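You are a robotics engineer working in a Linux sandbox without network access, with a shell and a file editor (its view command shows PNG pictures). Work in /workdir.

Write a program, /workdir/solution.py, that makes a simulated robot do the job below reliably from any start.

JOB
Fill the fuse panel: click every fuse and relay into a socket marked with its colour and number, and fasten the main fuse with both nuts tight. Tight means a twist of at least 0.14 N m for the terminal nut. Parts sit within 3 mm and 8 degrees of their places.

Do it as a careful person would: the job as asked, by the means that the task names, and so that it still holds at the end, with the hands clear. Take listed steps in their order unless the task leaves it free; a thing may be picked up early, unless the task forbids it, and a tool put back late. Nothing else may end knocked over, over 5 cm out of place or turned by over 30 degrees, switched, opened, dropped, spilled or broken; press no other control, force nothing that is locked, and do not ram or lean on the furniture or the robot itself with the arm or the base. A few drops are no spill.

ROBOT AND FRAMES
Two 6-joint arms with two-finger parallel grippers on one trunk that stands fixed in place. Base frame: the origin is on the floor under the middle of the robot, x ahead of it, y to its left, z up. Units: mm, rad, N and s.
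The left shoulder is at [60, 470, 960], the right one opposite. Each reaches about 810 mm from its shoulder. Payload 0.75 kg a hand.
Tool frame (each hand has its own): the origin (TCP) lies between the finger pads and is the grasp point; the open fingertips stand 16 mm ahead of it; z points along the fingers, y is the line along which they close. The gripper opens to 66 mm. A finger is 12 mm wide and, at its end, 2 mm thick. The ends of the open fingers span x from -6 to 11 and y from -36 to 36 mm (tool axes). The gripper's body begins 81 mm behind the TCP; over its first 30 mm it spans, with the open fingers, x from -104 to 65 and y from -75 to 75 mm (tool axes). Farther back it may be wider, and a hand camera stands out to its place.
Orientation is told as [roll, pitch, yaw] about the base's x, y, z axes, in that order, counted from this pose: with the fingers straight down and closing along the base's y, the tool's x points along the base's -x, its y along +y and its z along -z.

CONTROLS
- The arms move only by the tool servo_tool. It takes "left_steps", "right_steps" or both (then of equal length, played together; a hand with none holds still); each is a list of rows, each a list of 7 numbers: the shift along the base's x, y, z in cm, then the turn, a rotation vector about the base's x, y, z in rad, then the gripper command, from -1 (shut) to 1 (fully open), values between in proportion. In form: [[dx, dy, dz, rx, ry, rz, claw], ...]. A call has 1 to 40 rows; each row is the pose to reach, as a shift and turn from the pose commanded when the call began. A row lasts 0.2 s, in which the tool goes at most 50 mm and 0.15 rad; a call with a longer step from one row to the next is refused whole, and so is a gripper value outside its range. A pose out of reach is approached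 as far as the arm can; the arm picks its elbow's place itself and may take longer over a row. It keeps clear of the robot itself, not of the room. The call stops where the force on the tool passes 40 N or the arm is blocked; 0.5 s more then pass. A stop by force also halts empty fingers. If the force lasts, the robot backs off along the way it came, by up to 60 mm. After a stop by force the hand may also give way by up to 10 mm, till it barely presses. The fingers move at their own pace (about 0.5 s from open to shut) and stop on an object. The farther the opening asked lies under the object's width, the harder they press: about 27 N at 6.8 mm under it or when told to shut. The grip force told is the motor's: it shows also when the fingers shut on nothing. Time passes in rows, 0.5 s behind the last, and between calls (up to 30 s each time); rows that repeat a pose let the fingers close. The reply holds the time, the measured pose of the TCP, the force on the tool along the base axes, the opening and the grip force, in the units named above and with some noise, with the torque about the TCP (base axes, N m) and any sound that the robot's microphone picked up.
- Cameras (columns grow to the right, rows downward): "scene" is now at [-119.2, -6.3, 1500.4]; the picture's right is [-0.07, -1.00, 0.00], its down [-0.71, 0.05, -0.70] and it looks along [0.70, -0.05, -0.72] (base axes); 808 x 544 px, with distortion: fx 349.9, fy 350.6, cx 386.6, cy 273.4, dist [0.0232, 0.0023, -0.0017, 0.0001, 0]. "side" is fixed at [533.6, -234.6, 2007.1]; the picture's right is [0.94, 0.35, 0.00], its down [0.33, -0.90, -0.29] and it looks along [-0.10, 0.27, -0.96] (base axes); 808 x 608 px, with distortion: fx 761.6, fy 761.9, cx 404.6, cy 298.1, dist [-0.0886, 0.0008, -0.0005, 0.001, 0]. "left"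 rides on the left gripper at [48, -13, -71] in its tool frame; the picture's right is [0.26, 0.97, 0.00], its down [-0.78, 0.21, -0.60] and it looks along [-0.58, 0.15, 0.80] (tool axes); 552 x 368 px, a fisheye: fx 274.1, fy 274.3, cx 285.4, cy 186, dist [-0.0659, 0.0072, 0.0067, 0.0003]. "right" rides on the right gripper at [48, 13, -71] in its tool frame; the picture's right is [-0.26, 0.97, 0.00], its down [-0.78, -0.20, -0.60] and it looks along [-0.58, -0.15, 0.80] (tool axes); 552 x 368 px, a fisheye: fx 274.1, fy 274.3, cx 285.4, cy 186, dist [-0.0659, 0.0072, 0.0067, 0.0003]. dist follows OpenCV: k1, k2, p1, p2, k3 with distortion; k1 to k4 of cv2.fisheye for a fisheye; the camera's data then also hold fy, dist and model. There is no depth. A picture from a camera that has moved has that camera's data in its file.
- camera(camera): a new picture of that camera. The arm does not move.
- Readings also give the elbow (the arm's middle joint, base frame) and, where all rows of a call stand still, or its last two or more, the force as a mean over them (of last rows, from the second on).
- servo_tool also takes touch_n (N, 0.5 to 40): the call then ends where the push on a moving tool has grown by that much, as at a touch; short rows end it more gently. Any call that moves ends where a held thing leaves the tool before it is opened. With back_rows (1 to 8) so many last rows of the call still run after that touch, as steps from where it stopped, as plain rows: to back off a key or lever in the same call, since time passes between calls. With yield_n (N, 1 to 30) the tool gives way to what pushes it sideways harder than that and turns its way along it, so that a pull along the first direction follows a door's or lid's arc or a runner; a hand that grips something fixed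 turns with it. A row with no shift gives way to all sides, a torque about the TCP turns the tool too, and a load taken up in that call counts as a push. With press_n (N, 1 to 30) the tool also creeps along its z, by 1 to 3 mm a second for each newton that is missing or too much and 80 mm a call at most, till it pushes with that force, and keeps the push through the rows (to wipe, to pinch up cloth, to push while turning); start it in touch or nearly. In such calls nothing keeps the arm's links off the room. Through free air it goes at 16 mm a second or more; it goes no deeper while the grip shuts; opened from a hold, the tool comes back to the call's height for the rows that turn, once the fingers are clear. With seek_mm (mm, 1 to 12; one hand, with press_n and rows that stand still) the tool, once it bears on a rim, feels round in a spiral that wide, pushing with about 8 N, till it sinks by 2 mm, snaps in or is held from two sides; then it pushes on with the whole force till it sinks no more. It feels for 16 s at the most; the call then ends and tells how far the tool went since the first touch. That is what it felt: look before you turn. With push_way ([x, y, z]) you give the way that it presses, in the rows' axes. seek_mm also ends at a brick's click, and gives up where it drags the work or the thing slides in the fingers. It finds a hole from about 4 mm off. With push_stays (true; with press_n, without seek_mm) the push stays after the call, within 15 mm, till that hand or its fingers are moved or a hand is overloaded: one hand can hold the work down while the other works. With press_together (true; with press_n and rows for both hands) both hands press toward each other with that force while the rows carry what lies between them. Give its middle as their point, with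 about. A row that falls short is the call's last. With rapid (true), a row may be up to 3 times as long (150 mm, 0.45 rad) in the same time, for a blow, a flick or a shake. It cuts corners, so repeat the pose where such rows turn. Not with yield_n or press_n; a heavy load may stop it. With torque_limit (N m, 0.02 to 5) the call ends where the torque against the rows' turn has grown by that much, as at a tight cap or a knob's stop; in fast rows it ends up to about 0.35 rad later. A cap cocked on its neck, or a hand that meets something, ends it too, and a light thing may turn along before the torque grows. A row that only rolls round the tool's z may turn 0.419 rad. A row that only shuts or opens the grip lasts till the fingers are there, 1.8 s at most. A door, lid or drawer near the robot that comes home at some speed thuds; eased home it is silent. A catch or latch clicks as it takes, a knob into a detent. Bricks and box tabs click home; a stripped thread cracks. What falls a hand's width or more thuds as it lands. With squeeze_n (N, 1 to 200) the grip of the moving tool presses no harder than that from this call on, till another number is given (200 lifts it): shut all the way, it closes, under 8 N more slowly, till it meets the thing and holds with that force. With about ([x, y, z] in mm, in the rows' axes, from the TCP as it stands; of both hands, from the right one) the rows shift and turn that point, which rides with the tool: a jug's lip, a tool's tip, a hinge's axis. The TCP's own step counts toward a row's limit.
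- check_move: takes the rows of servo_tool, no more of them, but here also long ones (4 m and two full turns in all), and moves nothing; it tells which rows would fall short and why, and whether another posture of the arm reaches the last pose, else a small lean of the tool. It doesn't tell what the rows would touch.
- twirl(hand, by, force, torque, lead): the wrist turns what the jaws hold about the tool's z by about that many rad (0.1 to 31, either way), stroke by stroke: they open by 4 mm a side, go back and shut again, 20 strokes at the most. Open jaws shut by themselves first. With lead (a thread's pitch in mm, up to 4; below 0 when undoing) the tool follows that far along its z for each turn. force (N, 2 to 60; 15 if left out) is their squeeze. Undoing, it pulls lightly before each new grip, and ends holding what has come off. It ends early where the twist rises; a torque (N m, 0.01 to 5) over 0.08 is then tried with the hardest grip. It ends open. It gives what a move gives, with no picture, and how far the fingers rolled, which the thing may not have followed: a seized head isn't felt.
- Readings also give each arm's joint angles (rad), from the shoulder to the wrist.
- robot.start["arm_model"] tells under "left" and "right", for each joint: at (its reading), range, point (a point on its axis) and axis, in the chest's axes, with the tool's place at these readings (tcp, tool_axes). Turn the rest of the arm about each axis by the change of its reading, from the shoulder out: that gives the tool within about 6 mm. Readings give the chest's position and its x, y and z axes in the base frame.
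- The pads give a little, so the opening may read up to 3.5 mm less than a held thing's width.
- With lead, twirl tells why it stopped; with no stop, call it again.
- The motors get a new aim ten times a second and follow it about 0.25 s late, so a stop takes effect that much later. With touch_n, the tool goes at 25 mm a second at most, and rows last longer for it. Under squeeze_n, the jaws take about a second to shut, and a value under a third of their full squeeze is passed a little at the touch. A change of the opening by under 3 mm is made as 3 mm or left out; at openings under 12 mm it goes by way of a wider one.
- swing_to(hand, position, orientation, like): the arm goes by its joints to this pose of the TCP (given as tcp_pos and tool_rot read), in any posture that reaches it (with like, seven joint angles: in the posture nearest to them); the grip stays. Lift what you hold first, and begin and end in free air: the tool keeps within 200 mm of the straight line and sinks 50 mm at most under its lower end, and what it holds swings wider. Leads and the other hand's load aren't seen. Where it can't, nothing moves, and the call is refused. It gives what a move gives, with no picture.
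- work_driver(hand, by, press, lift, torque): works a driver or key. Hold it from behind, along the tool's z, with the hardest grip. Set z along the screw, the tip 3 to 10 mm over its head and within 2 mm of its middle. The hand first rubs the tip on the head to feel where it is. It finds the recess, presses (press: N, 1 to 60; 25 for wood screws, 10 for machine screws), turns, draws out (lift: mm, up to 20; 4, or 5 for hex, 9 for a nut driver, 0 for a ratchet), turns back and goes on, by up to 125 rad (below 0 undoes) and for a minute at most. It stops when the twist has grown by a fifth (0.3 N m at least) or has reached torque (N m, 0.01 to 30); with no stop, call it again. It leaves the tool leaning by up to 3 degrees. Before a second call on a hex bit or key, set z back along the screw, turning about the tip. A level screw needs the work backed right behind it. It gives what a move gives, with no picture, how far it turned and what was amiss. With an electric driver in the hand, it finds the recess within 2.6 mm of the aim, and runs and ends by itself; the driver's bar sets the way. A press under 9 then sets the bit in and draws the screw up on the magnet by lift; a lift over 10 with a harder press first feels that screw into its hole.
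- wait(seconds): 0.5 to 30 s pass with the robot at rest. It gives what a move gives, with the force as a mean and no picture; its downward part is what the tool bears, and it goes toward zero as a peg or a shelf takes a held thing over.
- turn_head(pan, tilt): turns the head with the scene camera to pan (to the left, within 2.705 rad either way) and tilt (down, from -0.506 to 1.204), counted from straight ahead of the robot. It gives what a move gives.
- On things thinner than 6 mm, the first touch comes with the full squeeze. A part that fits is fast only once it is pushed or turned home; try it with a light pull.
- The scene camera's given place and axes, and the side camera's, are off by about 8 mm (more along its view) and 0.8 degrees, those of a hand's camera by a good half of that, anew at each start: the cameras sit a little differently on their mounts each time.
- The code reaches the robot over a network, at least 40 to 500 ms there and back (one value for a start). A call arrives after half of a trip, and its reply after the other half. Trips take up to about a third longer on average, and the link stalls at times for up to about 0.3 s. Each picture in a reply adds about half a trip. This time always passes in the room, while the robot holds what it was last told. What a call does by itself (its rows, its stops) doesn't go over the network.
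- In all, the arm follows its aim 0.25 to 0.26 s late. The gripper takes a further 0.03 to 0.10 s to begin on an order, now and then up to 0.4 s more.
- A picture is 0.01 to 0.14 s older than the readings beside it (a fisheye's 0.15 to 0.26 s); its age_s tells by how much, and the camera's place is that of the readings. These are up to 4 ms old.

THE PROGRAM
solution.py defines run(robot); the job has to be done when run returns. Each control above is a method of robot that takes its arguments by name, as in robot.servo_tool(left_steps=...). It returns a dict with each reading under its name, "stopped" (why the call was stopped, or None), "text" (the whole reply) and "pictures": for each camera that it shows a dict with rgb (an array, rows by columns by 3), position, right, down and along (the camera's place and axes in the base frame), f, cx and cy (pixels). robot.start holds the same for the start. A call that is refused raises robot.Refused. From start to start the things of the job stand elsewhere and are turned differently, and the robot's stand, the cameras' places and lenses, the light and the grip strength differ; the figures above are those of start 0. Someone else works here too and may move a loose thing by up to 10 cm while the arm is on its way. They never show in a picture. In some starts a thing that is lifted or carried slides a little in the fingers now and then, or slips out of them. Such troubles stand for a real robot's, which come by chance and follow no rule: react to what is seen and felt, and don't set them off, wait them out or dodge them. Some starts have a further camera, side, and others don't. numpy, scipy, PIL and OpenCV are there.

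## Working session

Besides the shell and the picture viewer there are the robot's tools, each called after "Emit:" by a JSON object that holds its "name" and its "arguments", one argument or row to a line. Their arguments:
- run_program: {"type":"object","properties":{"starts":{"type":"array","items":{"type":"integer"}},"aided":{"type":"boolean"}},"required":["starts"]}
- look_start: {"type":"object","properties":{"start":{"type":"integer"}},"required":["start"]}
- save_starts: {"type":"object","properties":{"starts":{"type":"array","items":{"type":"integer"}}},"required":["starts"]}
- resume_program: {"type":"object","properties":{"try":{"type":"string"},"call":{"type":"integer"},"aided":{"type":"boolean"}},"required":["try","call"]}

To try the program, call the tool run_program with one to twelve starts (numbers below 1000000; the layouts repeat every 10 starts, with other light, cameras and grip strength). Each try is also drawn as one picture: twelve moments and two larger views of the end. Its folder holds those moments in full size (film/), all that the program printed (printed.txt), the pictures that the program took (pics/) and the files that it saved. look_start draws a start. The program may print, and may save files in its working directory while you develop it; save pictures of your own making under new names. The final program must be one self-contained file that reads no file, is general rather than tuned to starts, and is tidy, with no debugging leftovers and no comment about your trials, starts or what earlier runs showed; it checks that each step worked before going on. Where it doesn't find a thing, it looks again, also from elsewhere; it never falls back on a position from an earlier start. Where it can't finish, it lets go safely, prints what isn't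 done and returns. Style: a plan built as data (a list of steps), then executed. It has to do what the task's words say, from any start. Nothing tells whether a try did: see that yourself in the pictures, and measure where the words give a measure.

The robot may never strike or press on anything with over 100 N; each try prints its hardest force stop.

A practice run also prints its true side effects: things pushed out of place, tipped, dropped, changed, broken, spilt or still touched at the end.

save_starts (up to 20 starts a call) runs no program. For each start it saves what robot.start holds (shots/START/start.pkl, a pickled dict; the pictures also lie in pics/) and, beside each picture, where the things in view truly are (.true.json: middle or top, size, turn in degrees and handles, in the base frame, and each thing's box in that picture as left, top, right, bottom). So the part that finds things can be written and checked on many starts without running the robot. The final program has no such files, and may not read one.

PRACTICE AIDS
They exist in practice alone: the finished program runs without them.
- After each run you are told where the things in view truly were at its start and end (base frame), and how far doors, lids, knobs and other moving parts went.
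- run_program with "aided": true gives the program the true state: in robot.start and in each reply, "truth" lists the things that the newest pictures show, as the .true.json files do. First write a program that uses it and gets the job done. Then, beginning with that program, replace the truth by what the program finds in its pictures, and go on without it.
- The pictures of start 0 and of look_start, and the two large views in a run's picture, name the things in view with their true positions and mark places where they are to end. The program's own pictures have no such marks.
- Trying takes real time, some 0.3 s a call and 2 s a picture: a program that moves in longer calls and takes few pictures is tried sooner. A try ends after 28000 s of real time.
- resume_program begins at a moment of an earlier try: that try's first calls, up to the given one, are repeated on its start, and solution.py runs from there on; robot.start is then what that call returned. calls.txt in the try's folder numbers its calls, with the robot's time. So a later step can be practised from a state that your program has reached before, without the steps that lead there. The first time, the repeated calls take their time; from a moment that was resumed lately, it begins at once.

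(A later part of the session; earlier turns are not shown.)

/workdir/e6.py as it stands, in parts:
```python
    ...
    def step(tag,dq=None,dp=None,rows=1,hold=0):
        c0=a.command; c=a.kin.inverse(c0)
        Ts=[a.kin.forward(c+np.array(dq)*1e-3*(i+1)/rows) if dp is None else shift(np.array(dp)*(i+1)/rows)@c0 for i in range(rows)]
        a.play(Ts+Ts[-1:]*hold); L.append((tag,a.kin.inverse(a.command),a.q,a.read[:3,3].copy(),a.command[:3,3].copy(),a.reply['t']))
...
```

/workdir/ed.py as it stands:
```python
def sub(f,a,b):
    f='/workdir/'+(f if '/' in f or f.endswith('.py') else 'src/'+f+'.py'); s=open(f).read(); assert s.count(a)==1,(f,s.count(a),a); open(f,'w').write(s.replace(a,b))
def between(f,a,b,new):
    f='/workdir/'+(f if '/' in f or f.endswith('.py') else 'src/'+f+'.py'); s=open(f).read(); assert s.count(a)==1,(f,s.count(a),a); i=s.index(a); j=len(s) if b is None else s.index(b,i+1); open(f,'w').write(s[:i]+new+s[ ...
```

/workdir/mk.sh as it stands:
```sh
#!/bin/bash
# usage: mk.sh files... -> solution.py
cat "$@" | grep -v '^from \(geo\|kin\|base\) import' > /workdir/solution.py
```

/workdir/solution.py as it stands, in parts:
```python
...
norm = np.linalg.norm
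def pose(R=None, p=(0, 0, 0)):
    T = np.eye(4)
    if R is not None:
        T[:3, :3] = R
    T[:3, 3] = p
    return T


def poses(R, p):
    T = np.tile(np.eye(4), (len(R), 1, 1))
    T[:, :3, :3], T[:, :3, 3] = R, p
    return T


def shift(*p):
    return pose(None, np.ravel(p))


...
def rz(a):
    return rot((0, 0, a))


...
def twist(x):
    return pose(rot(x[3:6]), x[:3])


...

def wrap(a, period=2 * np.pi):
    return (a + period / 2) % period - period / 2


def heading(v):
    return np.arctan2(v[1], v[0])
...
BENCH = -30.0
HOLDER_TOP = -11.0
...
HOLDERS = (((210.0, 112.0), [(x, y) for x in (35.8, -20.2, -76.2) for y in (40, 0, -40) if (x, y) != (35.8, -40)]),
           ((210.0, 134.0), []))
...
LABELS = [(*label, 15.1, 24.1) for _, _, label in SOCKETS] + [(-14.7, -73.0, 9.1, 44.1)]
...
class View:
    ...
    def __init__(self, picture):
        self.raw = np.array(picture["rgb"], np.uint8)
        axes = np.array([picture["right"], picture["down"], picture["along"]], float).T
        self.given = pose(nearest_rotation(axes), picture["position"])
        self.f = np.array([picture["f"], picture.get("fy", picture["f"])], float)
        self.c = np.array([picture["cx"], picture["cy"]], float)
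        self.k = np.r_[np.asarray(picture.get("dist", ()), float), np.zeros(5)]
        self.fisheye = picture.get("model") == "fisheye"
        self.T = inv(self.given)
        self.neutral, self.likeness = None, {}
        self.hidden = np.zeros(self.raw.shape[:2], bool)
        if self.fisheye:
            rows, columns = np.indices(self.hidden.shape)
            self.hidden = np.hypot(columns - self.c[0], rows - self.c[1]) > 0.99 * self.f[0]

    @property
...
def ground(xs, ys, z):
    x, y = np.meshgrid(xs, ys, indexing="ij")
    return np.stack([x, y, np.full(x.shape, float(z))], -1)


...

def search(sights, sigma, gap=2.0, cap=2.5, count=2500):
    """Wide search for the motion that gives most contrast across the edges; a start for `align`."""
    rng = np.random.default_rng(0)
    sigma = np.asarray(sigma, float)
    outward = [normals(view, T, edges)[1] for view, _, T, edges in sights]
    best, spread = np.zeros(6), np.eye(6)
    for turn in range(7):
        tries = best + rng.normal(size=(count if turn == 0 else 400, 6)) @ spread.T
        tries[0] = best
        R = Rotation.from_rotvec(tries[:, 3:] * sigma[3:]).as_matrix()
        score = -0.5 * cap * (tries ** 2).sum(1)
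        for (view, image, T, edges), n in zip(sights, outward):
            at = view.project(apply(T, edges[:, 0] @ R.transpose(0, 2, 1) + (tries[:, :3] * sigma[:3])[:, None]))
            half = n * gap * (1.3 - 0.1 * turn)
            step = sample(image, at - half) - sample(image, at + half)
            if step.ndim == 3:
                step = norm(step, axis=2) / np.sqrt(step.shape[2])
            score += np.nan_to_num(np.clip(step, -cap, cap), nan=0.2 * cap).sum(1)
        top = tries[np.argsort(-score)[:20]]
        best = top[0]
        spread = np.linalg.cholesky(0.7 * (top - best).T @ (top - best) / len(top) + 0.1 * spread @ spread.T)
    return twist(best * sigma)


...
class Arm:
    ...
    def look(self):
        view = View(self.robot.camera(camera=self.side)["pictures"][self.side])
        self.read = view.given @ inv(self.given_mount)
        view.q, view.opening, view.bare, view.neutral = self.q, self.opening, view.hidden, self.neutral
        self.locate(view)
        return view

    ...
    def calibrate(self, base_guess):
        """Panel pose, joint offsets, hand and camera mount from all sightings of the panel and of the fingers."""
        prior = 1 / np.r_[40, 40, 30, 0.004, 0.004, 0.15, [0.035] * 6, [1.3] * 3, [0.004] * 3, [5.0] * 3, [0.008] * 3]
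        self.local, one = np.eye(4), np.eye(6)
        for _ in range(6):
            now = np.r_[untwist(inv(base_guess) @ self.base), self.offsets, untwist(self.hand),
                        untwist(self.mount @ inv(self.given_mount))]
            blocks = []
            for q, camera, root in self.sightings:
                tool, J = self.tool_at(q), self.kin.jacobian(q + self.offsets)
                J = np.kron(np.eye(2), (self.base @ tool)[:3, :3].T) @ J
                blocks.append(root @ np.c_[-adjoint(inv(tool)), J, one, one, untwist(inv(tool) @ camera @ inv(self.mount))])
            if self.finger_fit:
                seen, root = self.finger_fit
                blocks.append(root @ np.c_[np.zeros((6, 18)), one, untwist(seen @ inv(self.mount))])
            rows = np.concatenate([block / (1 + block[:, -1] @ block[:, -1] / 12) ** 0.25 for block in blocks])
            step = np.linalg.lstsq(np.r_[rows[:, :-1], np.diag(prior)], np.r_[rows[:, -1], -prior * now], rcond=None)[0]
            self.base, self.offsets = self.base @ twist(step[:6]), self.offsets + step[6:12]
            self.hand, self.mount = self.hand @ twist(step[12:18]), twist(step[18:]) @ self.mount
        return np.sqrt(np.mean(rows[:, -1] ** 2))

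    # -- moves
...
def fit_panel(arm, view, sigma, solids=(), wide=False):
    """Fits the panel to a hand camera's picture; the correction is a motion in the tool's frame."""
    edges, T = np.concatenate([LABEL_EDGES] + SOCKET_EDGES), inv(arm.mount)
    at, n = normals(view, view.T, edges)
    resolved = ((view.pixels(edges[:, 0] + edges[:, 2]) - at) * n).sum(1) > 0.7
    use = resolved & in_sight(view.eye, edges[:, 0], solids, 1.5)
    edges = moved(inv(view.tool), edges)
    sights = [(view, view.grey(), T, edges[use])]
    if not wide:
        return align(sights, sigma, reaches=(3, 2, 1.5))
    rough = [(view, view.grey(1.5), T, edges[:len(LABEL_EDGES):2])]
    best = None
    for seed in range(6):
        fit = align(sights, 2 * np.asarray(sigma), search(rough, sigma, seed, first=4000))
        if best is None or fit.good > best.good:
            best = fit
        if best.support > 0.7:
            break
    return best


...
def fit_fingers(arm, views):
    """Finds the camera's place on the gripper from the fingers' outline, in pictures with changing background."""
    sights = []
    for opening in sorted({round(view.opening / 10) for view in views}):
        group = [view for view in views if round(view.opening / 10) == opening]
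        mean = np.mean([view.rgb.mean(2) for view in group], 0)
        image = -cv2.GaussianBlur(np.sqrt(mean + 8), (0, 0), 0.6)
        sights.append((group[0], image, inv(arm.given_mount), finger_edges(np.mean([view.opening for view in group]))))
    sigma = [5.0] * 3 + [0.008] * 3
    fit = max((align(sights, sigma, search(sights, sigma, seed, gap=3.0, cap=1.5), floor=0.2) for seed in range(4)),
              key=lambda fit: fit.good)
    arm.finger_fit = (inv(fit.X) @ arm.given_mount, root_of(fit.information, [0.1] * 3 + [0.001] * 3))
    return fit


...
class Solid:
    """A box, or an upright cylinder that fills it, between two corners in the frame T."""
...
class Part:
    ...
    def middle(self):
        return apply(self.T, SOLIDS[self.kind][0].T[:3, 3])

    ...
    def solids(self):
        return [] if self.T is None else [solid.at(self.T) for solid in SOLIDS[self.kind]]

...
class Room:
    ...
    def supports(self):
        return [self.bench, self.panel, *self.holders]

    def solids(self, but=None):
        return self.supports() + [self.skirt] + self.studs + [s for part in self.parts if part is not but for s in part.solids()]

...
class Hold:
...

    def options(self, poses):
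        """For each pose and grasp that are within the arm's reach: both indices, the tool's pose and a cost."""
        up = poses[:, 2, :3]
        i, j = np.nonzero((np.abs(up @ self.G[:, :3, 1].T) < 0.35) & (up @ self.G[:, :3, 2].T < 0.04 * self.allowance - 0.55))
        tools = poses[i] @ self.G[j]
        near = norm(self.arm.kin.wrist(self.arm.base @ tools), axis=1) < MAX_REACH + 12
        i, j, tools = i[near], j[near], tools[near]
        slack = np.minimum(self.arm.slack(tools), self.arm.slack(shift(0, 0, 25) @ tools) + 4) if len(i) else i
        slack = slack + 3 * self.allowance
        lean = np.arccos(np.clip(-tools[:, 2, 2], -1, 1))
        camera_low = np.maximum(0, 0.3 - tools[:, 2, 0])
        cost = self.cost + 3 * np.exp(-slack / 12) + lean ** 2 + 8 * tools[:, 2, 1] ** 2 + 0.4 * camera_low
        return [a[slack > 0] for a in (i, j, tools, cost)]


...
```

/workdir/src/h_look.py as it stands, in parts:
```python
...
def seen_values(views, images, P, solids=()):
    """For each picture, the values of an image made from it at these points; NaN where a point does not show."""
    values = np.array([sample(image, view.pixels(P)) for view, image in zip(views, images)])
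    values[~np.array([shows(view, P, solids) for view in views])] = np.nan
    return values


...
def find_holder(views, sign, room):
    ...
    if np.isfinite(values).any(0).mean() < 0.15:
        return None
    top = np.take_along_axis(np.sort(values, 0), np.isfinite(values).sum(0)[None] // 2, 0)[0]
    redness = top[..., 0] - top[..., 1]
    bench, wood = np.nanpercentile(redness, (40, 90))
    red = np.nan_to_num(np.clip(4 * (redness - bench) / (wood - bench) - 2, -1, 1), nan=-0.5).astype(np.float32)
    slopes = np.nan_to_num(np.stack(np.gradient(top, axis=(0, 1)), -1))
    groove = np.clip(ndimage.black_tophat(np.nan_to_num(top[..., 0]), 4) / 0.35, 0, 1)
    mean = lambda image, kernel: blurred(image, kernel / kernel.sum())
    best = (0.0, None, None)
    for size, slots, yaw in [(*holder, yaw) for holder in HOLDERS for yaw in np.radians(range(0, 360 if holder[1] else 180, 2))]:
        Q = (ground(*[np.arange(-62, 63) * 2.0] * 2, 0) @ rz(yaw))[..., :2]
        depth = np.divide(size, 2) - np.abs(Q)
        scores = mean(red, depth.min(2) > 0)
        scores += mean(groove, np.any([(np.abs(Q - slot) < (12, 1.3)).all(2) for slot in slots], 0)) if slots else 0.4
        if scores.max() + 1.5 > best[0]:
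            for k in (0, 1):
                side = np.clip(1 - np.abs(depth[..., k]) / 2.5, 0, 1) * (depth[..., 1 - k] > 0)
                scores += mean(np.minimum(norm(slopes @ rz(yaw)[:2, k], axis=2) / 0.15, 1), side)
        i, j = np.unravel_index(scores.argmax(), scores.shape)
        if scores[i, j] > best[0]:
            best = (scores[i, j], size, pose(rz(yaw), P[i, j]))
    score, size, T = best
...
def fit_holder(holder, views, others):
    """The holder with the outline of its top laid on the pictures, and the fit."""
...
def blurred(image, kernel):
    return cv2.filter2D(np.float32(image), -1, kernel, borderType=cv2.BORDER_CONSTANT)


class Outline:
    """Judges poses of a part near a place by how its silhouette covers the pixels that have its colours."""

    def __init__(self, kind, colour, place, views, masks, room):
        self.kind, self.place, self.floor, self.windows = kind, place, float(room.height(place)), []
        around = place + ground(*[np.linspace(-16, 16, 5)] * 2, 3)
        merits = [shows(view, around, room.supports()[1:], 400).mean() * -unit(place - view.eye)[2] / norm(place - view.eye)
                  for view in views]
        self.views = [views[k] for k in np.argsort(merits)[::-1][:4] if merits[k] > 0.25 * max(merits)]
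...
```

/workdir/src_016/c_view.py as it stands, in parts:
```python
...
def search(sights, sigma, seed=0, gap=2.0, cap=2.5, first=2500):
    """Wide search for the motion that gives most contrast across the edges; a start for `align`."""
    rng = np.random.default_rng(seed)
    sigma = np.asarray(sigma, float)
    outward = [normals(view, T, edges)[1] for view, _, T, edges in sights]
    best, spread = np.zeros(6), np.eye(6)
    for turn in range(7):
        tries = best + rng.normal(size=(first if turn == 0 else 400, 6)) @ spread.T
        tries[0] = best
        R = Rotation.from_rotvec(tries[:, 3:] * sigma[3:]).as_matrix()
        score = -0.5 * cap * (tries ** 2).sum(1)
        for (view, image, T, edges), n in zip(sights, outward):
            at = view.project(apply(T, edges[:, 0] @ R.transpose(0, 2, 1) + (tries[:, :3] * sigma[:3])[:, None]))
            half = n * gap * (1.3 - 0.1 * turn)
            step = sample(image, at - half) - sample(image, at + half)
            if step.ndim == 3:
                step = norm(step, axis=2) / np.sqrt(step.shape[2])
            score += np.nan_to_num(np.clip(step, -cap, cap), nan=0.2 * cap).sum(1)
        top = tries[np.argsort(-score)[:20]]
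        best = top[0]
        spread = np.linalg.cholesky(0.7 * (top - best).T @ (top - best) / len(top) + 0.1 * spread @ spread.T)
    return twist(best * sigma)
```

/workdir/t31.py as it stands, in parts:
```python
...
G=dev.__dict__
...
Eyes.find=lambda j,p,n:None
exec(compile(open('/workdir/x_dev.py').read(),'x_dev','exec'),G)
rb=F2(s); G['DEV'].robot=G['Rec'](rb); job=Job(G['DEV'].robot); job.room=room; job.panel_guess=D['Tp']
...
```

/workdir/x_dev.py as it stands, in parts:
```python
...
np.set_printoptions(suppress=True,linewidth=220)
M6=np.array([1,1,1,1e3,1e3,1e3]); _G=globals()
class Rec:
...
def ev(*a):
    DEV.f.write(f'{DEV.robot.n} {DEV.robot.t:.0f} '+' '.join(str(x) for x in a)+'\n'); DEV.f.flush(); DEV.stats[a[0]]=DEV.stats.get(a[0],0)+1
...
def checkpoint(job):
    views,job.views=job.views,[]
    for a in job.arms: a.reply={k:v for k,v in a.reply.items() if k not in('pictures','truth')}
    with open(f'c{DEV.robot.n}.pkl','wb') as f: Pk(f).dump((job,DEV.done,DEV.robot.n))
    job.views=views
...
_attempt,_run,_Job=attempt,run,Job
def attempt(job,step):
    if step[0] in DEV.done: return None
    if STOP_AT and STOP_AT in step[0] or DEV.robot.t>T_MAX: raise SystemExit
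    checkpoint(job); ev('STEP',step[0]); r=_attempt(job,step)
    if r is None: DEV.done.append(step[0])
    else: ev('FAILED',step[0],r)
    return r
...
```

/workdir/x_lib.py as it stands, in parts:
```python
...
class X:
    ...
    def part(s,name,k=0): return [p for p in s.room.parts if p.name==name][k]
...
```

```bash
cd /workdir && python - <<'E'
from ed import *
sub('c_view','def search(sights, sigma, gap=2.0, cap=2.5, count=2500):','def search(sights, sigma, seed=0, gap=2.0, cap=2.5, count=2500):')
sub('c_view','default_rng(0)','default_rng(seed)')
sub('e_panel','first=4000','count=4000')
sub('e_panel','''[0.1] * 3 + [0.001] * 3))
    return fit
''','''[0.1] * 3 + [0.001] * 3))
''')
sub('d_arm','''twist(step[18:]) @ self.mount
        return np.sqrt(np.mean(rows[:, -1] ** 2))
''','''twist(step[18:]) @ self.mount
''')
sub('c_view','''        self.neutral, self.likeness = None, {}
        self.hidden = np.zeros(self.raw.shape[:2], bool)
        if self.fisheye:
            rows, columns = np.indices(self.hidden.shape)
            self.hidden = np.hypot(columns - self.c[0], rows - self.c[1]) > 0.99 * self.f[0]
''','''        rows, columns = np.indices(self.raw.shape[:2])
        self.bare = self.fisheye & (np.hypot(columns - self.c[0], rows - self.c[1]) > 0.99 * self.f[0])
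        self.hidden = self.bare             # the pixels outside the lens, and then those of the fingers too
        self.neutral, self.likeness = None, {}
        self.q = self.opening = self.tool = self.mount = None       # the state of the arm that carries the camera
        self.placed = self.misplaced = False                        # the panel bears the pose out, or gainsays it
''')
sub('d_arm',"view.q, view.opening, view.bare, view.neutral = self.q, self.opening, view.hidden, self.neutral","view.q, view.opening, view.neutral = self.q, self.opening, self.neutral")
E
./mk.sh src/*.py; cat > lint.py <<'E'
import ast,collections,re
s=open('/workdir/solution.py').read(); t=ast.parse(s); words=collections.Counter(re.findall(r'[A-Za-z_]\w*',s))
for n in ast.walk(t):
    if isinstance(n,(ast.FunctionDef,ast.ClassDef)) and words[n.name]<2: print('unused def',n.name)
    if isinstance(n,ast.Attribute) and isinstance(n.ctx,ast.Store) and not any(isinstance(m,ast.Attribute) and m.attr==n.attr and isinstance(m.ctx,ast.Load) for m in ast.walk(t)): print('unread attr',n.attr)
    if isinstance(n,ast.FunctionDef):
        loads={m.id for m in ast.walk(n) if isinstance(m,ast.Name) and isinstance(m.ctx,ast.Load)}
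        for x in {m.id for m in ast.walk(n) if isinstance(m,ast.Name) and isinstance(m.ctx,ast.Store)}|{a.arg for a in n.args.args}:
            if x not in loads and x not in('_','self'): print('unused',n.name,x)
for n in t.body:
    if isinstance(n,ast.Assign):
        for m in ast.walk(n.targets[0]):
            if isinstance(m,ast.Name) and words[m.id]<2: print('unused const',m.id)
for i,l in enumerate(s.split('\n')):
    if len(l)>124: print(i+1,len(l),l.strip()[:150])
E
python lint.py
```

```text
unused def wrap
901 125 "main": [Solid((-12.5, -8.5, 0), (12.5, 8.5, 14)), Solid((-34, -8, 2), (-12.5, 8, 4)), Solid((12.5, -8, 2), (34, 8, 4))],
961 129 return self.supports() + [self.skirt] + self.studs + [s for part in self.parts if part is not but for s in part.solids()]
1042 126 i, j = np.nonzero((np.abs(up @ self.G[:, :3, 1].T) < 0.35) & (up @ self.G[:, :3, 2].T < 0.04 * self.allowance - 0.55))
1201 127 costs = norm(spots, axis=1) / 5 + R[:, 2, 2] + sum(4 * np.exp(-3 * norm(R - slip, axis=(1, 2))) for slip in part.slips)
1211 133 errors = [twist(sign * np.array(x)) for x in ((6, 0, 0, 0, 0, 0), (0, 6, 0, 0, 0, 0), (0, 0, 0, 0, 0, 0.14)) for sign in (-1, 1)]
1298 125 label = seen_values(views, images, ground(np.linspace(-3.5, 3.5, 8), np.linspace(-20, 20, 40), 0) + (*LABELS[-1][:2], 0))
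1347 128 values = seen_values(views, [np.log(cv2.GaussianBlur(view.rgb + 5, (0, 0), 1) / view.neutral) for view in views], P, others)
1359 129 for size, slots, yaw in [(*holder, yaw) for holder in HOLDERS for yaw in np.radians(range(0, 360 if holder[1] else 180, 2))]:
1374 132 return fit_holder(Solid((-size[0] / 2, -size[1] / 2, BENCH - HOLDER_TOP), (size[0] / 2, size[1] / 2, 0), T=T), views, others)[0]
1532 126 scores = total[..., 0] / (total[..., 1] + 0.3) - 0.03 * (middles[..., 2] != middle[2]) - (middles[..., 2] < BENCH + 3)
```

```bash
cd /workdir && python - <<'E'
from ed import *
sub('a_geo','''def wrap(a, period=2 * np.pi):
    return (a + period / 2) % period - period / 2


''','')
sub('x_dev.py',"M6=np.array","wrap=lambda a,period=2*np.pi:(a+period/2)%period-period/2\nM6=np.array")
sub('f_room','''Solid((-34, -8, 2), (-12.5, 8, 4)), Solid((12.5''','''Solid((-34, -8, 2), (-12.5, 8, 4)),
             Solid((12.5''')
sub('g_plan','''        return self.supports() + [self.skirt] + self.studs + [s for part in self.parts if part is not but for s in part.solids()]''',
'''        parts = [solid for part in self.parts if part is not but for solid in part.solids()]
        return self.supports() + [self.skirt] + self.studs + parts''')
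sub('g_plan','''        up = poses[:, 2, :3]
        i, j = np.nonzero((np.abs(up @ self.G[:, :3, 1].T) < 0.35) & (up @ self.G[:, :3, 2].T < 0.04 * self.allowance - 0.55))
        tools = poses[i] @ self.G[j]''','''        tilts, rises = (places[:, 2, :3] @ self.G[:, :3, k].T for k in (1, 2))
        i, j = np.nonzero((np.abs(tilts) < 0.35) & (rises < 0.04 * self.allowance - 0.55))
        tools = places[i] @ self.G[j]''')
sub('g_plan','''    def options(self, poses):
        """For each pose and grasp''','''    def options(self, places):
        """For each pose of the part and grasp''')
sub('g_plan','''        costs = norm(spots, axis=1) / 5 + R[:, 2, 2] + sum(4 * np.exp(-3 * norm(R - slip, axis=(1, 2))) for slip in part.slips)''',
'''        costs = norm(spots, axis=1) / 5 + R[:, 2, 2]
        costs += sum(4 * np.exp(-3 * norm(R - slip, axis=(1, 2))) for slip in part.slips)''')
sub('g_plan','''    errors = [twist(sign * np.array(x)) for x in ((6, 0, 0, 0, 0, 0), (0, 6, 0, 0, 0, 0), (0, 0, 0, 0, 0, 0.14)) for sign in (-1, 1)]''',
'''    errors = [error for s in (-1, 1) for error in (shift(6 * s, 0, 0), shift(0, 6 * s, 0), pose(rz(0.14 * s)))]''')
sub('h_look','''    label = seen_values(views, images, ground(np.linspace(-3.5, 3.5, 8), np.linspace(-20, 20, 40), 0) + (*LABELS[-1][:2], 0))''',
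'''    patch = ground(np.linspace(-3.5, 3.5, 8), np.linspace(-20, 20, 40), 0)
    label = seen_values(views, images, patch + (*LABELS[-1][:2], 0))''')
sub('h_look','''    values = seen_values(views, [np.log(cv2.GaussianBlur(view.rgb + 5, (0, 0), 1) / view.neutral) for view in views], P, others)''',
'''    images = [np.log(cv2.GaussianBlur(view.rgb + 5, (0, 0), 1) / view.neutral) for view in views]
    values = seen_values(views, images, P, others)''')
sub('h_look','''    mean = lambda image, kernel: blurred(image, kernel / kernel.sum())
    best = (0.0, None, None)
    for size, slots, yaw in [(*holder, yaw) for holder in HOLDERS for yaw in np.radians(range(0, 360 if holder[1] else 180, 2))]:''',
'''    best = (0.0, None, None)
    shapes = [(size, slots, yaw) for size, slots in HOLDERS for yaw in np.radians(range(0, 360 if slots else 180, 2))]
    for size, slots, yaw in shapes:''')
s=open('src/h_look.py').read().replace('scores = mean(','scores = averaged(').replace('scores += mean(','scores += averaged('); open('src/h_look.py','w').write(s)
sub('h_look','''        scores += averaged(groove, np.any([(np.abs(Q - slot) < (12, 1.3)).all(2) for slot in slots], 0)) if slots else 0.4''',
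'''        grooves = np.any([(np.abs(Q - slot) < (12, 1.3)).all(2) for slot in slots], 0)
        scores += averaged(groove, grooves) if slots else 0.4''')
sub('h_look','''class Outline:''','''def averaged(image, weights):
    return blurred(image, weights / weights.sum())


class Outline:''')
sub('h_look','''    return fit_holder(Solid((-size[0] / 2, -size[1] / 2, BENCH - HOLDER_TOP), (size[0] / 2, size[1] / 2, 0), T=T), views, others)[0]''',
'''    holder = Solid((-size[0] / 2, -size[1] / 2, BENCH - HOLDER_TOP), (size[0] / 2, size[1] / 2, 0), T=T)
    return fit_holder(holder, views, others)[0]''')
sub('h_look','''        scores = total[..., 0] / (total[..., 1] + 0.3) - 0.03 * (middles[..., 2] != middle[2]) - (middles[..., 2] < BENCH + 3)''',
'''        heights = middles[..., 2]
        scores = total[..., 0] / (total[..., 1] + 0.3) - 0.03 * (heights != middle[2]) - (heights < BENCH + 3)''')
E
./mk.sh src/*.py; python lint.py; awk 'length>120' solution.py | wc -l; grep -n "np.argsort\|random" solution.py | head -20; cat t31.py | head -50
```

```text
17
386:    rng = np.random.default_rng(seed)
402:        top = tries[np.argsort(-score)[:20]]
1145:        due = due[np.argsort(through[due])[:600]]
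1187:    body, random = part.solids()[0], np.random.default_rng(len(part.slips))
1192:    X = random.uniform(-1, 1, (3000, 6))
1201:        best = np.argsort(costs + drag_effort(room, arm, part, tools, opening))[:15]
1203:            X = np.clip(np.r_[X[best], np.repeat(X[best], 30, 0) + spread * random.normal(size=(450, 6))], -1, 1)
1502:        self.views = [views[k] for k in np.argsort(merits)[::-1][:4] if merits[k] > 0.25 * max(merits)]
# executor flow with fake robot and mocked vision
from t20 import *
from fake import Fake
import dev,os
s=int(sys.argv[1]); D,S,room=full(s); os.makedirs('/tmp/fk',exist_ok=True); os.chdir('/tmp/fk')
G=dev.__dict__
class F2(Fake):
    Refused=ValueError
    def servo_tool(s,**k):
        r=Fake.servo_tool(s,**k)
        for a in job.arms:
            if a.side+'_steps' in k and a.claw==-1: r[a.side+'_opening']=s.st[a.side+'_opening']=(a.load.width if a.load else W[0])-1.2; r[a.side+'_moment']=[0,0,.3*any(p.kind=='nut' and p.home is not None and p.T[2,3]<7.3 and len(p.twists)>15 for p in job.room.parts)]
            if 'press_n' in k and a.load:
                g=GOAL[0]@inv(a.load.H); s.T[a.side]=a.kin.forward(a.joints_for(g)); r=s.rep(); r['heard']='snap'
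        return r
    def swing_to(s,**k): return s.rep()
W=[20];GOAL=[None]
G['fit_part']=lambda kind,T,*a,**k:((shift(0,0,-.4)@T if kind=='nut' and T[2,3]>7 and len(a)>3 and a[3] is NUT_DOUBT else T),Fit(np.eye(4),np.eye(6),100,100))
G['fit_held']=lambda p,v,*a:(v.tool@p.H,Fit(np.eye(4),np.eye(6),100,100)); G['upside_down']=lambda *a:False
G['fit_panel']=lambda *a,**k:Fit(np.eye(4),np.eye(6),300,300)
Arm.lead=lambda s,q,w:0*q; Arm.learn=lambda s,w:None
_p=Hands.pick
def pk(j,p,l): W[0]=l.width; _p(j,p,l); W[0]=20
Hands.pick=pk
_q=Job.press
def pr(j,p,g,*a,**k): GOAL[0]=g; return _q(j,p,g,*a,**k)
Job.press=pr
Eyes.find=lambda j,p,n:None
exec(compile(open('/workdir/x_dev.py').read(),'x_dev','exec'),G)
rb=F2(s); G['DEV'].robot=G['Rec'](rb); job=Job(G['DEV'].robot); job.room=room; job.panel_guess=D['Tp']
for a in job.arms:
    st=D['arms'][a.side]
    for k in('base','offsets','hand','mount'): setattr(a,k,getattr(st,k))
G['DEV'].done=[st[0] for _,stage in PLAN[:4] for st in stage]
def mk(r):
    job.robot=r
    for a in job.arms: a.robot=r
    return job
G['Job']=mk; G['checkpoint']=lambda j:None
G['run'](rb)
```

```bash
cd /workdir && python - <<'E'
from ed import *
sub('x_dev.py',"    checkpoint(job); ev('STEP',step[0]); r=_attempt(job,step)\n","""    def act(*a):
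        try: step[1](*a)
        except Trouble: raise
        except Exception: ev('CRASH',traceback.format_exc()[-900:]); raise
    checkpoint(job); ev('STEP',step[0]); r=_attempt(job,(step[0],act,*step[2:]))
""")
sub('t31.py',"Eyes.find=lambda j,p,n:None","Eyes.find=lambda j,p,n,**k:None")
E
timeout 550 python t31.py 0 2>&1 | tail -5; grep -E "DRAG|dragged|CRASH|FAILED|TROUBLE" /tmp/fk/ev.txt | head; rm -rf src_030; cp -r src src_030; ./mk.sh src/*.py x_dev.py k.py; cat k.py
```

```text
Not done: fasten nut 2 (the nut does not come tight).
268 MB 25 steps 1963 s 64 real {'press': 20, 'FIND': 4, 'DRAG': 2, 'TROUBLE': 3, 'BACKOFF': 3, 'FAILED': 3}
46 73 DRAG red blade 145,39,-25
72 103 dragged 150,179,-25
178 270 DRAG yellow blade 113,116,-25
190 286 dragged 130,152,-25
899 1578 TROUBLE the nut does not come tight
901 1580 FAILED fasten nut 2 the nut does not come tight
1008 1768 TROUBLE the nut does not come tight
1010 1769 FAILED fasten nut 2 the nut does not come tight
1117 1957 TROUBLE the nut does not come tight
1119 1959 FAILED fasten nut 2 the nut does not come tight
T_MAX=4200
```

Emit:
{"name": "run_program", "arguments": {
  "starts": [40,43,48,45,47,41]
}}

```text
start 40: the program ran to its end; ended at 2562 s after 1171 calls; force stops 0; side effects: none; picture: runs/030_start40/film.png
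truly, at the start (base frame, mm): main fuse middle [488.0, 298.0, 826.0], turned 145.0 degrees; green blade fuse middle [676.0, 359.0, 804.0], turned 88.0 degrees; yellow blade fuse middle [423.0, 370.0, 804.0], turned -26.0 degrees; blue blade fuse middle [625.0, 398.0, 804.0], turned 40.0 degrees; orange blade fuse middle [415.0, 210.0, 804.0], turned -42.0 degrees; yellow blade fuse middle [636.0, 201.0, 804.0], turned -175.0 degrees; red blade fuse middle [680.0, 122.0, 804.0], turned -163.0 degrees; green blade fuse middle [556.0, 459.0, 804.0], turned 11.0 degrees; orange blade fuse middle [553.0, 384.0, 804.0], turned 107.0 degrees; pink cartridge fuse middle [514.0, -87.0, 819.0], turned -97.0 degrees; yellow cartridge fuse middle [556.0, -189.0, 819.0], turned -97.0 degrees; green cartridge fuse middle [455.0, -129.0, 819.0], turned -97.0 degrees; pink cartridge fuse middle [503.0, -183.0, 819.0], turned -97.0 degrees; red cartridge fuse middle [567.0, -94.0, 819.0], turned -97.0 degrees; black relay middle [449.0, -176.0, 825.0], turned -97.0 degrees; white relay middle [562.0, -141.0, 825.0], turned -97.0 degrees
truly, at the end (base frame, mm): main fuse middle [537.0, 8.0, 840.0], turned -89.0 degrees; green blade fuse middle [481.0, 185.0, 828.0], turned -89.0 degrees; yellow blade fuse middle [482.0, 69.0, 828.0], turned -89.0 degrees; blue blade fuse middle [482.0, 127.0, 828.0], turned -89.0 degrees; orange blade fuse middle [482.0, 98.0, 828.0], turned -90.0 degrees; yellow blade fuse middle [482.0, 156.0, 828.0], turned 91.0 degrees; red blade fuse middle [483.0, 40.0, 828.0], turned -89.0 degrees; green blade fuse middle [483.0, 11.0, 828.0], turned -89.0 degrees; orange blade fuse middle [483.0, -18.0, 828.0], turned -90.0 degrees; pink cartridge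 fuse middle [536.0, 189.0, 832.0], turned -89.0 degrees; yellow cartridge fuse middle [536.0, 160.0, 832.0], turned -89.0 degrees; green cartridge fuse middle [537.0, 131.0, 832.0], turned -89.0 degrees; pink cartridge fuse middle [537.0, 102.0, 832.0], turned -89.0 degrees; red cartridge fuse middle [537.0, 73.0, 832.0], turned -90.0 degrees; black relay middle [590.0, 4.0, 832.0], turned -90.0 degrees; white relay middle [589.0, 112.0, 832.0], turned -89.0 degrees
361 MB 26 steps 2561 s 4491 real {'press': 31, 'FIND': 4, 'DRAG': 2, 'TROUBLE': 4, 'BACKOFF': 4, 'LIFTOFF': 5}

start 43: the program ran to its end; ended at 3376 s after 1584 calls; force stops 5, the hardest at 40 N; side effects: none; picture: runs/030_start43/film.png
truly, at the start (base frame, mm): main fuse middle [545.0, 200.0, 826.0], turned -15.0 degrees; green blade fuse middle [544.0, 320.0, 804.0], turned 163.0 degrees; yellow blade fuse middle [456.0, 181.0, 804.0], turned -27.0 degrees; blue blade fuse middle [500.0, 318.0, 804.0], turned -25.0 degrees; orange blade fuse middle [458.0, 110.0, 804.0], turned 118.0 degrees; yellow blade fuse middle [702.0, 108.0, 804.0], turned -55.0 degrees; red blade fuse middle [553.0, 411.0, 804.0], turned -49.0 degrees; green blade fuse middle [646.0, 382.0, 804.0], turned -88.0 degrees; orange blade fuse middle [589.0, 331.0, 804.0], turned -46.0 degrees; pink cartridge fuse middle [553.0, -159.0, 819.0], turned -93.0 degrees; yellow cartridge fuse middle [602.0, -257.0, 819.0], turned -93.0 degrees; green cartridge fuse middle [497.0, -204.0, 819.0], turned -93.0 degrees; pink cartridge fuse middle [548.0, -255.0, 819.0], turned -93.0 degrees; red cartridge fuse middle [607.0, -161.0, 819.0], turned -93.0 degrees; black relay middle [494.0, -252.0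, 825.0], turned -93.0 degrees; white relay middle [604.0, -209.0, 825.0], turned -93.0 degrees
truly, at the end (base frame, mm): main fuse middle [587.0, -46.0, 840.0], turned 90.0 degrees; green blade fuse middle [532.0, 132.0, 828.0], turned -89.0 degrees; yellow blade fuse middle [532.0, 16.0, 828.0], turned -90.0 degrees; blue blade fuse middle [532.0, 74.0, 828.0], turned -90.0 degrees; orange blade fuse middle [533.0, -71.0, 828.0], turned 91.0 degrees; yellow blade fuse middle [531.0, 103.0, 828.0], turned -90.0 degrees; red blade fuse middle [532.0, -13.0, 828.0], turned -90.0 degrees; green blade fuse middle [532.0, -42.0, 828.0], turned -90.0 degrees; orange blade fuse middle [532.0, 45.0, 828.0], turned -90.0 degrees; pink cartridge fuse middle [587.0, 48.0, 832.0], turned -90.0 degrees; yellow cartridge fuse middle [587.0, 106.0, 832.0], turned -90.0 degrees; green cartridge fuse middle [587.0, 77.0, 832.0], turned -90.0 degrees; pink cartridge fuse middle [587.0, 135.0, 832.0], turned -90.0 degrees; red cartridge fuse middle [587.0, 19.0, 832.0], turned -90.0 degrees; black relay middle [639.0, -49.0, 831.0], turned -90.0 degrees; white relay middle [639.0, 59.0, 831.0], turned -89.0 degrees
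Not done: fasten nut 2 (the panel has moved under the hand).
320 MB 25 steps 3376 s 5853 real {'press': 74, 'LIFTOFF': 31, 'TROUBLE': 14, 'BACKOFF': 14, 'FIND': 9, 'DRAG': 2, 'STOP': 6, 'TRACKFAIL': 8, 'ASIDE': 2, 'FAILED': 3}

start 48: the program ran to its end; ended at 2474 s after 1168 calls; force stops 1, the hardest at 40 N; side effects: none; picture: runs/030_start48/film.png
truly, at the start (base frame, mm): main fuse middle [430.0, 329.0, 826.0], turned 101.0 degrees; green blade fuse middle [431.0, 458.0, 804.0], turned -13.0 degrees; yellow blade fuse middle [369.0, 473.0, 804.0], turned -131.0 degrees; blue blade fuse middle [548.0, 472.0, 804.0], turned -63.0 degrees; orange blade fuse middle [615.0, 216.0, 804.0], turned -20.0 degrees; yellow blade fuse middle [489.0, 475.0, 804.0], turned -138.0 degrees; red blade fuse middle [610.0, 371.0, 804.0], turned 171.0 degrees; green blade fuse middle [595.0, 263.0, 804.0], turned -128.0 degrees; orange blade fuse middle [358.0, 192.0, 804.0], turned 83.0 degrees; pink cartridge fuse middle [488.0, -29.0, 819.0], turned -90.0 degrees; yellow cartridge fuse middle [541.0, -125.0, 819.0], turned -90.0 degrees; green cartridge fuse middle [434.0, -77.0, 819.0], turned -90.0 degrees; pink cartridge fuse middle [487.0, -125.0, 819.0], turned -90.0 degrees; red cartridge fuse middle [542.0, -29.0, 819.0], turned -90.0 degrees; black relay middle [433.0, -125.0, 825.0], turned -90.0 degrees; white relay middle [542.0, -77.0, 825.0], turned -90.0 degrees
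truly, at the end (base frame, mm): main fuse middle [468.0, 44.0, 840.0], turned -95.0 degrees; green blade fuse middle [414.0, 53.0, 828.0], turned -95.0 degrees; yellow blade fuse middle [427.0, 197.0, 828.0], turned -94.0 degrees; blue blade fuse middle [425.0, 169.0, 828.0], turned -95.0 degrees; orange blade fuse middle [422.0, 140.0, 828.0], turned -95.0 degrees; yellow blade fuse middle [419.0, 111.0, 828.0], turned -95.0 degrees; red blade fuse middle [417.0, 82.0, 828.0], turned -95.0 degrees; green blade fuse middle [430.0, 226.0, 828.0], turned 86.0 degrees; orange blade fuse middle [411.0, 24.0, 828.0], turned -95.0 degrees; pink cartridge fuse middle [477.0, 137.0, 832.0], turned -94.0 degrees; yellow cartridge fuse middle [483.0, 195.0, 832.0], turned -96.0 degrees; green cartridge fuse middle [480.0, 166.0, 832.0], turned -95.0 degrees; pink cartridge fuse middle [485.0, 224.0, 832.0], turned -95.0 degrees; red cartridge fuse middle [475.0, 108.0, 832.0], turned -95.0 degrees; black relay middle [520.0, 35.0, 832.0], turned -94.0 degrees; white relay middle [530.0, 142.0, 831.0], turned -96.0 degrees
Not done: fasten nut 1 (the left arm was stopped: stopped in row 9 (left hand): the held thing left the tool; the commanded pose is now the measured one).
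378 MB 25 steps 2474 s 4747 real {'TRACKFAIL': 5, 'FIND': 4, 'press': 49, 'DRAG': 1, 'LIFTOFF': 6, 'ASIDE': 1, 'TROUBLE': 6, 'BACKOFF': 6, 'STOP': 3, 'FAILED': 3, 'rebase': 2}

start 45: the program ran to its end; ended at 3125 s after 1291 calls; force stops 12, the hardest at 42 N; side effects: none; picture: runs/030_start45/film.png
truly, at the start (base frame, mm): main fuse middle [663.0, 322.0, 818.0], turned -161.0 degrees; green blade fuse middle [399.0, 217.0, 804.0], turned -52.0 degrees; yellow blade fuse middle [411.0, 294.0, 804.0], turned 134.0 degrees; blue blade fuse middle [537.0, 382.0, 804.0], turned -55.0 degrees; orange blade fuse middle [640.0, 384.0, 804.0], turned 56.0 degrees; yellow blade fuse middle [446.0, 464.0, 804.0], turned -109.0 degrees; red blade fuse middle [591.0, 467.0, 804.0], turned 169.0 degrees; green blade fuse middle [461.0, 397.0, 804.0], turned 46.0 degrees; orange blade fuse middle [459.0, 226.0, 808.0], turned -90.0 degrees; pink cartridge fuse middle [497.0, -92.0, 819.0], turned -83.0 degrees; yellow cartridge fuse middle [562.0, -181.0, 819.0], turned -83.0 degrees; green cartridge fuse middle [449.0, -146.0, 819.0], turned -83.0 degrees; pink cartridge fuse middle [509.0, -187.0, 819.0], turned -83.0 degrees; red cartridge fuse middle [551.0, -85.0, 819.0], turned -83.0 degrees; black relay middle [455.0, -193.0, 825.0], turned -83.0 degrees; white relay middle [557.0, -133.0, 825.0], turned -83.0 degrees
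truly, at the end (base frame, mm): main fuse middle [531.0, 4.0, 840.0], turned 89.0 degrees; green blade fuse middle [480.0, 184.0, 828.0], turned -91.0 degrees; yellow blade fuse middle [480.0, 155.0, 828.0], turned -91.0 degrees; blue blade fuse middle [479.0, 126.0, 828.0], turned -90.0 degrees; orange blade fuse middle [479.0, 97.0, 828.0], turned -90.0 degrees; yellow blade fuse middle [478.0, 68.0, 828.0], turned -91.0 degrees; red blade fuse middle [477.0, 39.0, 828.0], turned -91.0 degrees; green blade fuse middle [477.0, 10.0, 828.0], turned -91.0 degrees; orange blade fuse middle [476.0, -19.0, 828.0], turned -91.0 degrees; pink cartridge fuse middle [534.0, 98.0, 832.0], turned -93.0 degrees; yellow cartridge fuse middle [535.0, 156.0, 832.0], turned -91.0 degrees; green cartridge fuse middle [534.0, 127.0, 832.0], turned -90.0 degrees; pink cartridge fuse middle [536.0, 185.0, 832.0], turned -90.0 degrees; red cartridge fuse middle [533.0, 69.0, 832.0], turned -91.0 degrees; black relay middle [584.0, -1.0, 831.0], turned -91.0 degrees; white relay middle [586.0, 107.0, 832.0], turned -91.0 degrees
356 MB 26 steps 3125 s 5361 real {'TRACKFAIL': 9, 'TROUBLE': 4, 'BACKOFF': 4, 'press': 57, 'STOP': 12, 'LIFTOFF': 11, 'FIND': 3, 'ASIDE': 1}

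start 47: the program ran to its end; ended at 4086 s after 1973 calls; force stops 12, the hardest at 42 N; side effects: none; picture: runs/030_start47/film.png
truly, at the start (base frame, mm): main fuse middle [610.0, 314.0, 818.0], turned -7.0 degrees; green blade fuse middle [588.0, 443.0, 804.0], turned -167.0 degrees; yellow blade fuse middle [627.0, 165.0, 804.0], turned 171.0 degrees; blue blade fuse middle [364.0, 408.0, 804.0], turned 118.0 degrees; orange blade fuse middle [518.0, 430.0, 804.0], turned 157.0 degrees; yellow blade fuse middle [390.0, 482.0, 804.0], turned 104.0 degrees; red blade fuse middle [530.0, 508.0, 804.0], turned -10.0 degrees; green blade fuse middle [626.0, 390.0, 804.0], turned 0.0 degrees; orange blade fuse middle [424.0, 276.0, 804.0], turned -33.0 degrees; pink cartridge fuse middle [538.0, -43.0, 819.0], turned -86.0 degrees; yellow cartridge fuse middle [600.0, -134.0, 819.0], turned -86.0 degrees; green cartridge fuse middle [488.0, -95.0, 819.0], turned -86.0 degrees; pink cartridge fuse middle [546.0, -138.0, 819.0], turned -86.0 degrees; red cartridge fuse middle [592.0, -38.0, 819.0], turned -86.0 degrees; black relay middle [492.0, -143.0, 825.0], turned -86.0 degrees; white relay middle [596.0, -86.0, 825.0], turned -86.0 degrees
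truly, at the end (base frame, mm): main fuse middle [481.0, 58.0, 840.0], turned -92.0 degrees; green blade fuse middle [427.0, 62.0, 829.0], turned -91.0 degrees; yellow blade fuse middle [430.0, 207.0, 828.0], turned -91.0 degrees; blue blade fuse middle [429.0, 178.0, 829.0], turned -91.0 degrees; orange blade fuse middle [427.0, 33.0, 828.0], turned -91.0 degrees; yellow blade fuse middle [428.0, 120.0, 828.0], turned -91.0 degrees; red blade fuse middle [428.0, 91.0, 828.0], turned -90.0 degrees; green blade fuse middle [430.0, 236.0, 828.0], turned -90.0 degrees; orange blade fuse middle [428.0, 149.0, 828.0], turned -91.0 degrees; pink cartridge fuse middle [484.0, 151.0, 832.0], turned -91.0 degrees; yellow cartridge fuse middle [484.0, 209.0, 832.0], turned -91.0 degrees; green cartridge fuse middle [484.0, 180.0, 832.0], turned -91.0 degrees; pink cartridge fuse middle [485.0, 238.0, 832.0], turned -91.0 degrees; red cartridge fuse middle [483.0, 122.0, 832.0], turned -90.0 degrees; black relay middle [536.0, 214.0, 832.0], turned -91.0 degrees; white relay middle [536.0, 160.0, 832.0], turned -91.0 degrees
Not done: fasten nut 1 (the fingers closed to 5 mm on the nut).
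423 MB 25 steps 4086 s 7018 real {'TRACKFAIL': 22, 'press': 117, 'LIFTOFF': 37, 'STOP': 13, 'ASIDE': 8, 'TROUBLE': 22, 'BACKOFF': 22, 'FIND': 8, 'rebase': 23, 'FAILED': 8}

start 41: the program ran to its end; ended at 2483 s after 1109 calls; force stops 1, the hardest at 40 N; side effects: none; picture: runs/030_start41/film.png
truly, at the start (base frame, mm): main fuse middle [600.0, 379.0, 821.0], turned 1.0 degrees; green blade fuse middle [363.0, 236.0, 804.0], turned 35.0 degrees; yellow blade fuse middle [522.0, 490.0, 804.0], turned 170.0 degrees; blue blade fuse middle [536.0, 434.0, 804.0], turned 33.0 degrees; orange blade fuse middle [353.0, 279.0, 804.0], turned 100.0 degrees; yellow blade fuse middle [465.0, 481.0, 804.0], turned -7.0 degrees; red blade fuse middle [625.0, 430.0, 804.0], turned -64.0 degrees; green blade fuse middle [391.0, 519.0, 804.0], turned 133.0 degrees; orange blade fuse middle [619.0, 220.0, 804.0], turned -150.0 degrees; pink cartridge fuse middle [496.0, -53.0, 819.0], turned -80.0 degrees; yellow cartridge fuse middle [566.0, -138.0, 819.0], turned -80.0 degrees; green cartridge fuse middle [451.0, -109.0, 819.0], turned -80.0 degrees; pink cartridge fuse middle [512.0, -147.0, 819.0], turned -80.0 degrees; red cartridge fuse middle [550.0, -44.0, 819.0], turned -80.0 degrees; black relay middle [459.0, -156.0, 825.0], turned -80.0 degrees; white relay middle [558.0, -91.0, 825.0], turned -80.0 degrees
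truly, at the end (base frame, mm): main fuse middle [470.0, 45.0, 840.0], turned -95.0 degrees; green blade fuse middle [430.0, 228.0, 828.0], turned -94.0 degrees; yellow blade fuse middle [428.0, 199.0, 829.0], turned -94.0 degrees; blue blade fuse middle [425.0, 170.0, 828.0], turned -94.0 degrees; orange blade fuse middle [414.0, 25.0, 828.0], turned 86.0 degrees; yellow blade fuse middle [421.0, 112.0, 828.0], turned -94.0 degrees; red blade fuse middle [419.0, 83.0, 828.0], turned -94.0 degrees; green blade fuse middle [416.0, 54.0, 828.0], turned -94.0 degrees; orange blade fuse middle [423.0, 141.0, 828.0], turned -94.0 degrees; pink cartridge fuse middle [478.0, 139.0, 832.0], turned -94.0 degrees; yellow cartridge fuse middle [483.0, 197.0, 832.0], turned -94.0 degrees; green cartridge fuse middle [481.0, 168.0, 832.0], turned -94.0 degrees; pink cartridge fuse middle [485.0, 226.0, 832.0], turned -93.0 degrees; red cartridge fuse middle [476.0, 110.0, 832.0], turned -94.0 degrees; black relay middle [522.0, 37.0, 831.0], turned 85.0 degrees; white relay middle [531.0, 145.0, 832.0], turned -94.0 degrees
Not done: fasten nut 1 (the left arm was stopped: stopped in row 10 (left hand): the held thing left the tool; the commanded pose is now the measured one).
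457 MB 25 steps 2483 s 4654 real {'press': 37, 'TROUBLE': 7, 'BACKOFF': 7, 'LIFTOFF': 5, 'TRACKFAIL': 5, 'FIND': 4, 'STOP': 3, 'FAILED': 3, 'rebase': 1}
```

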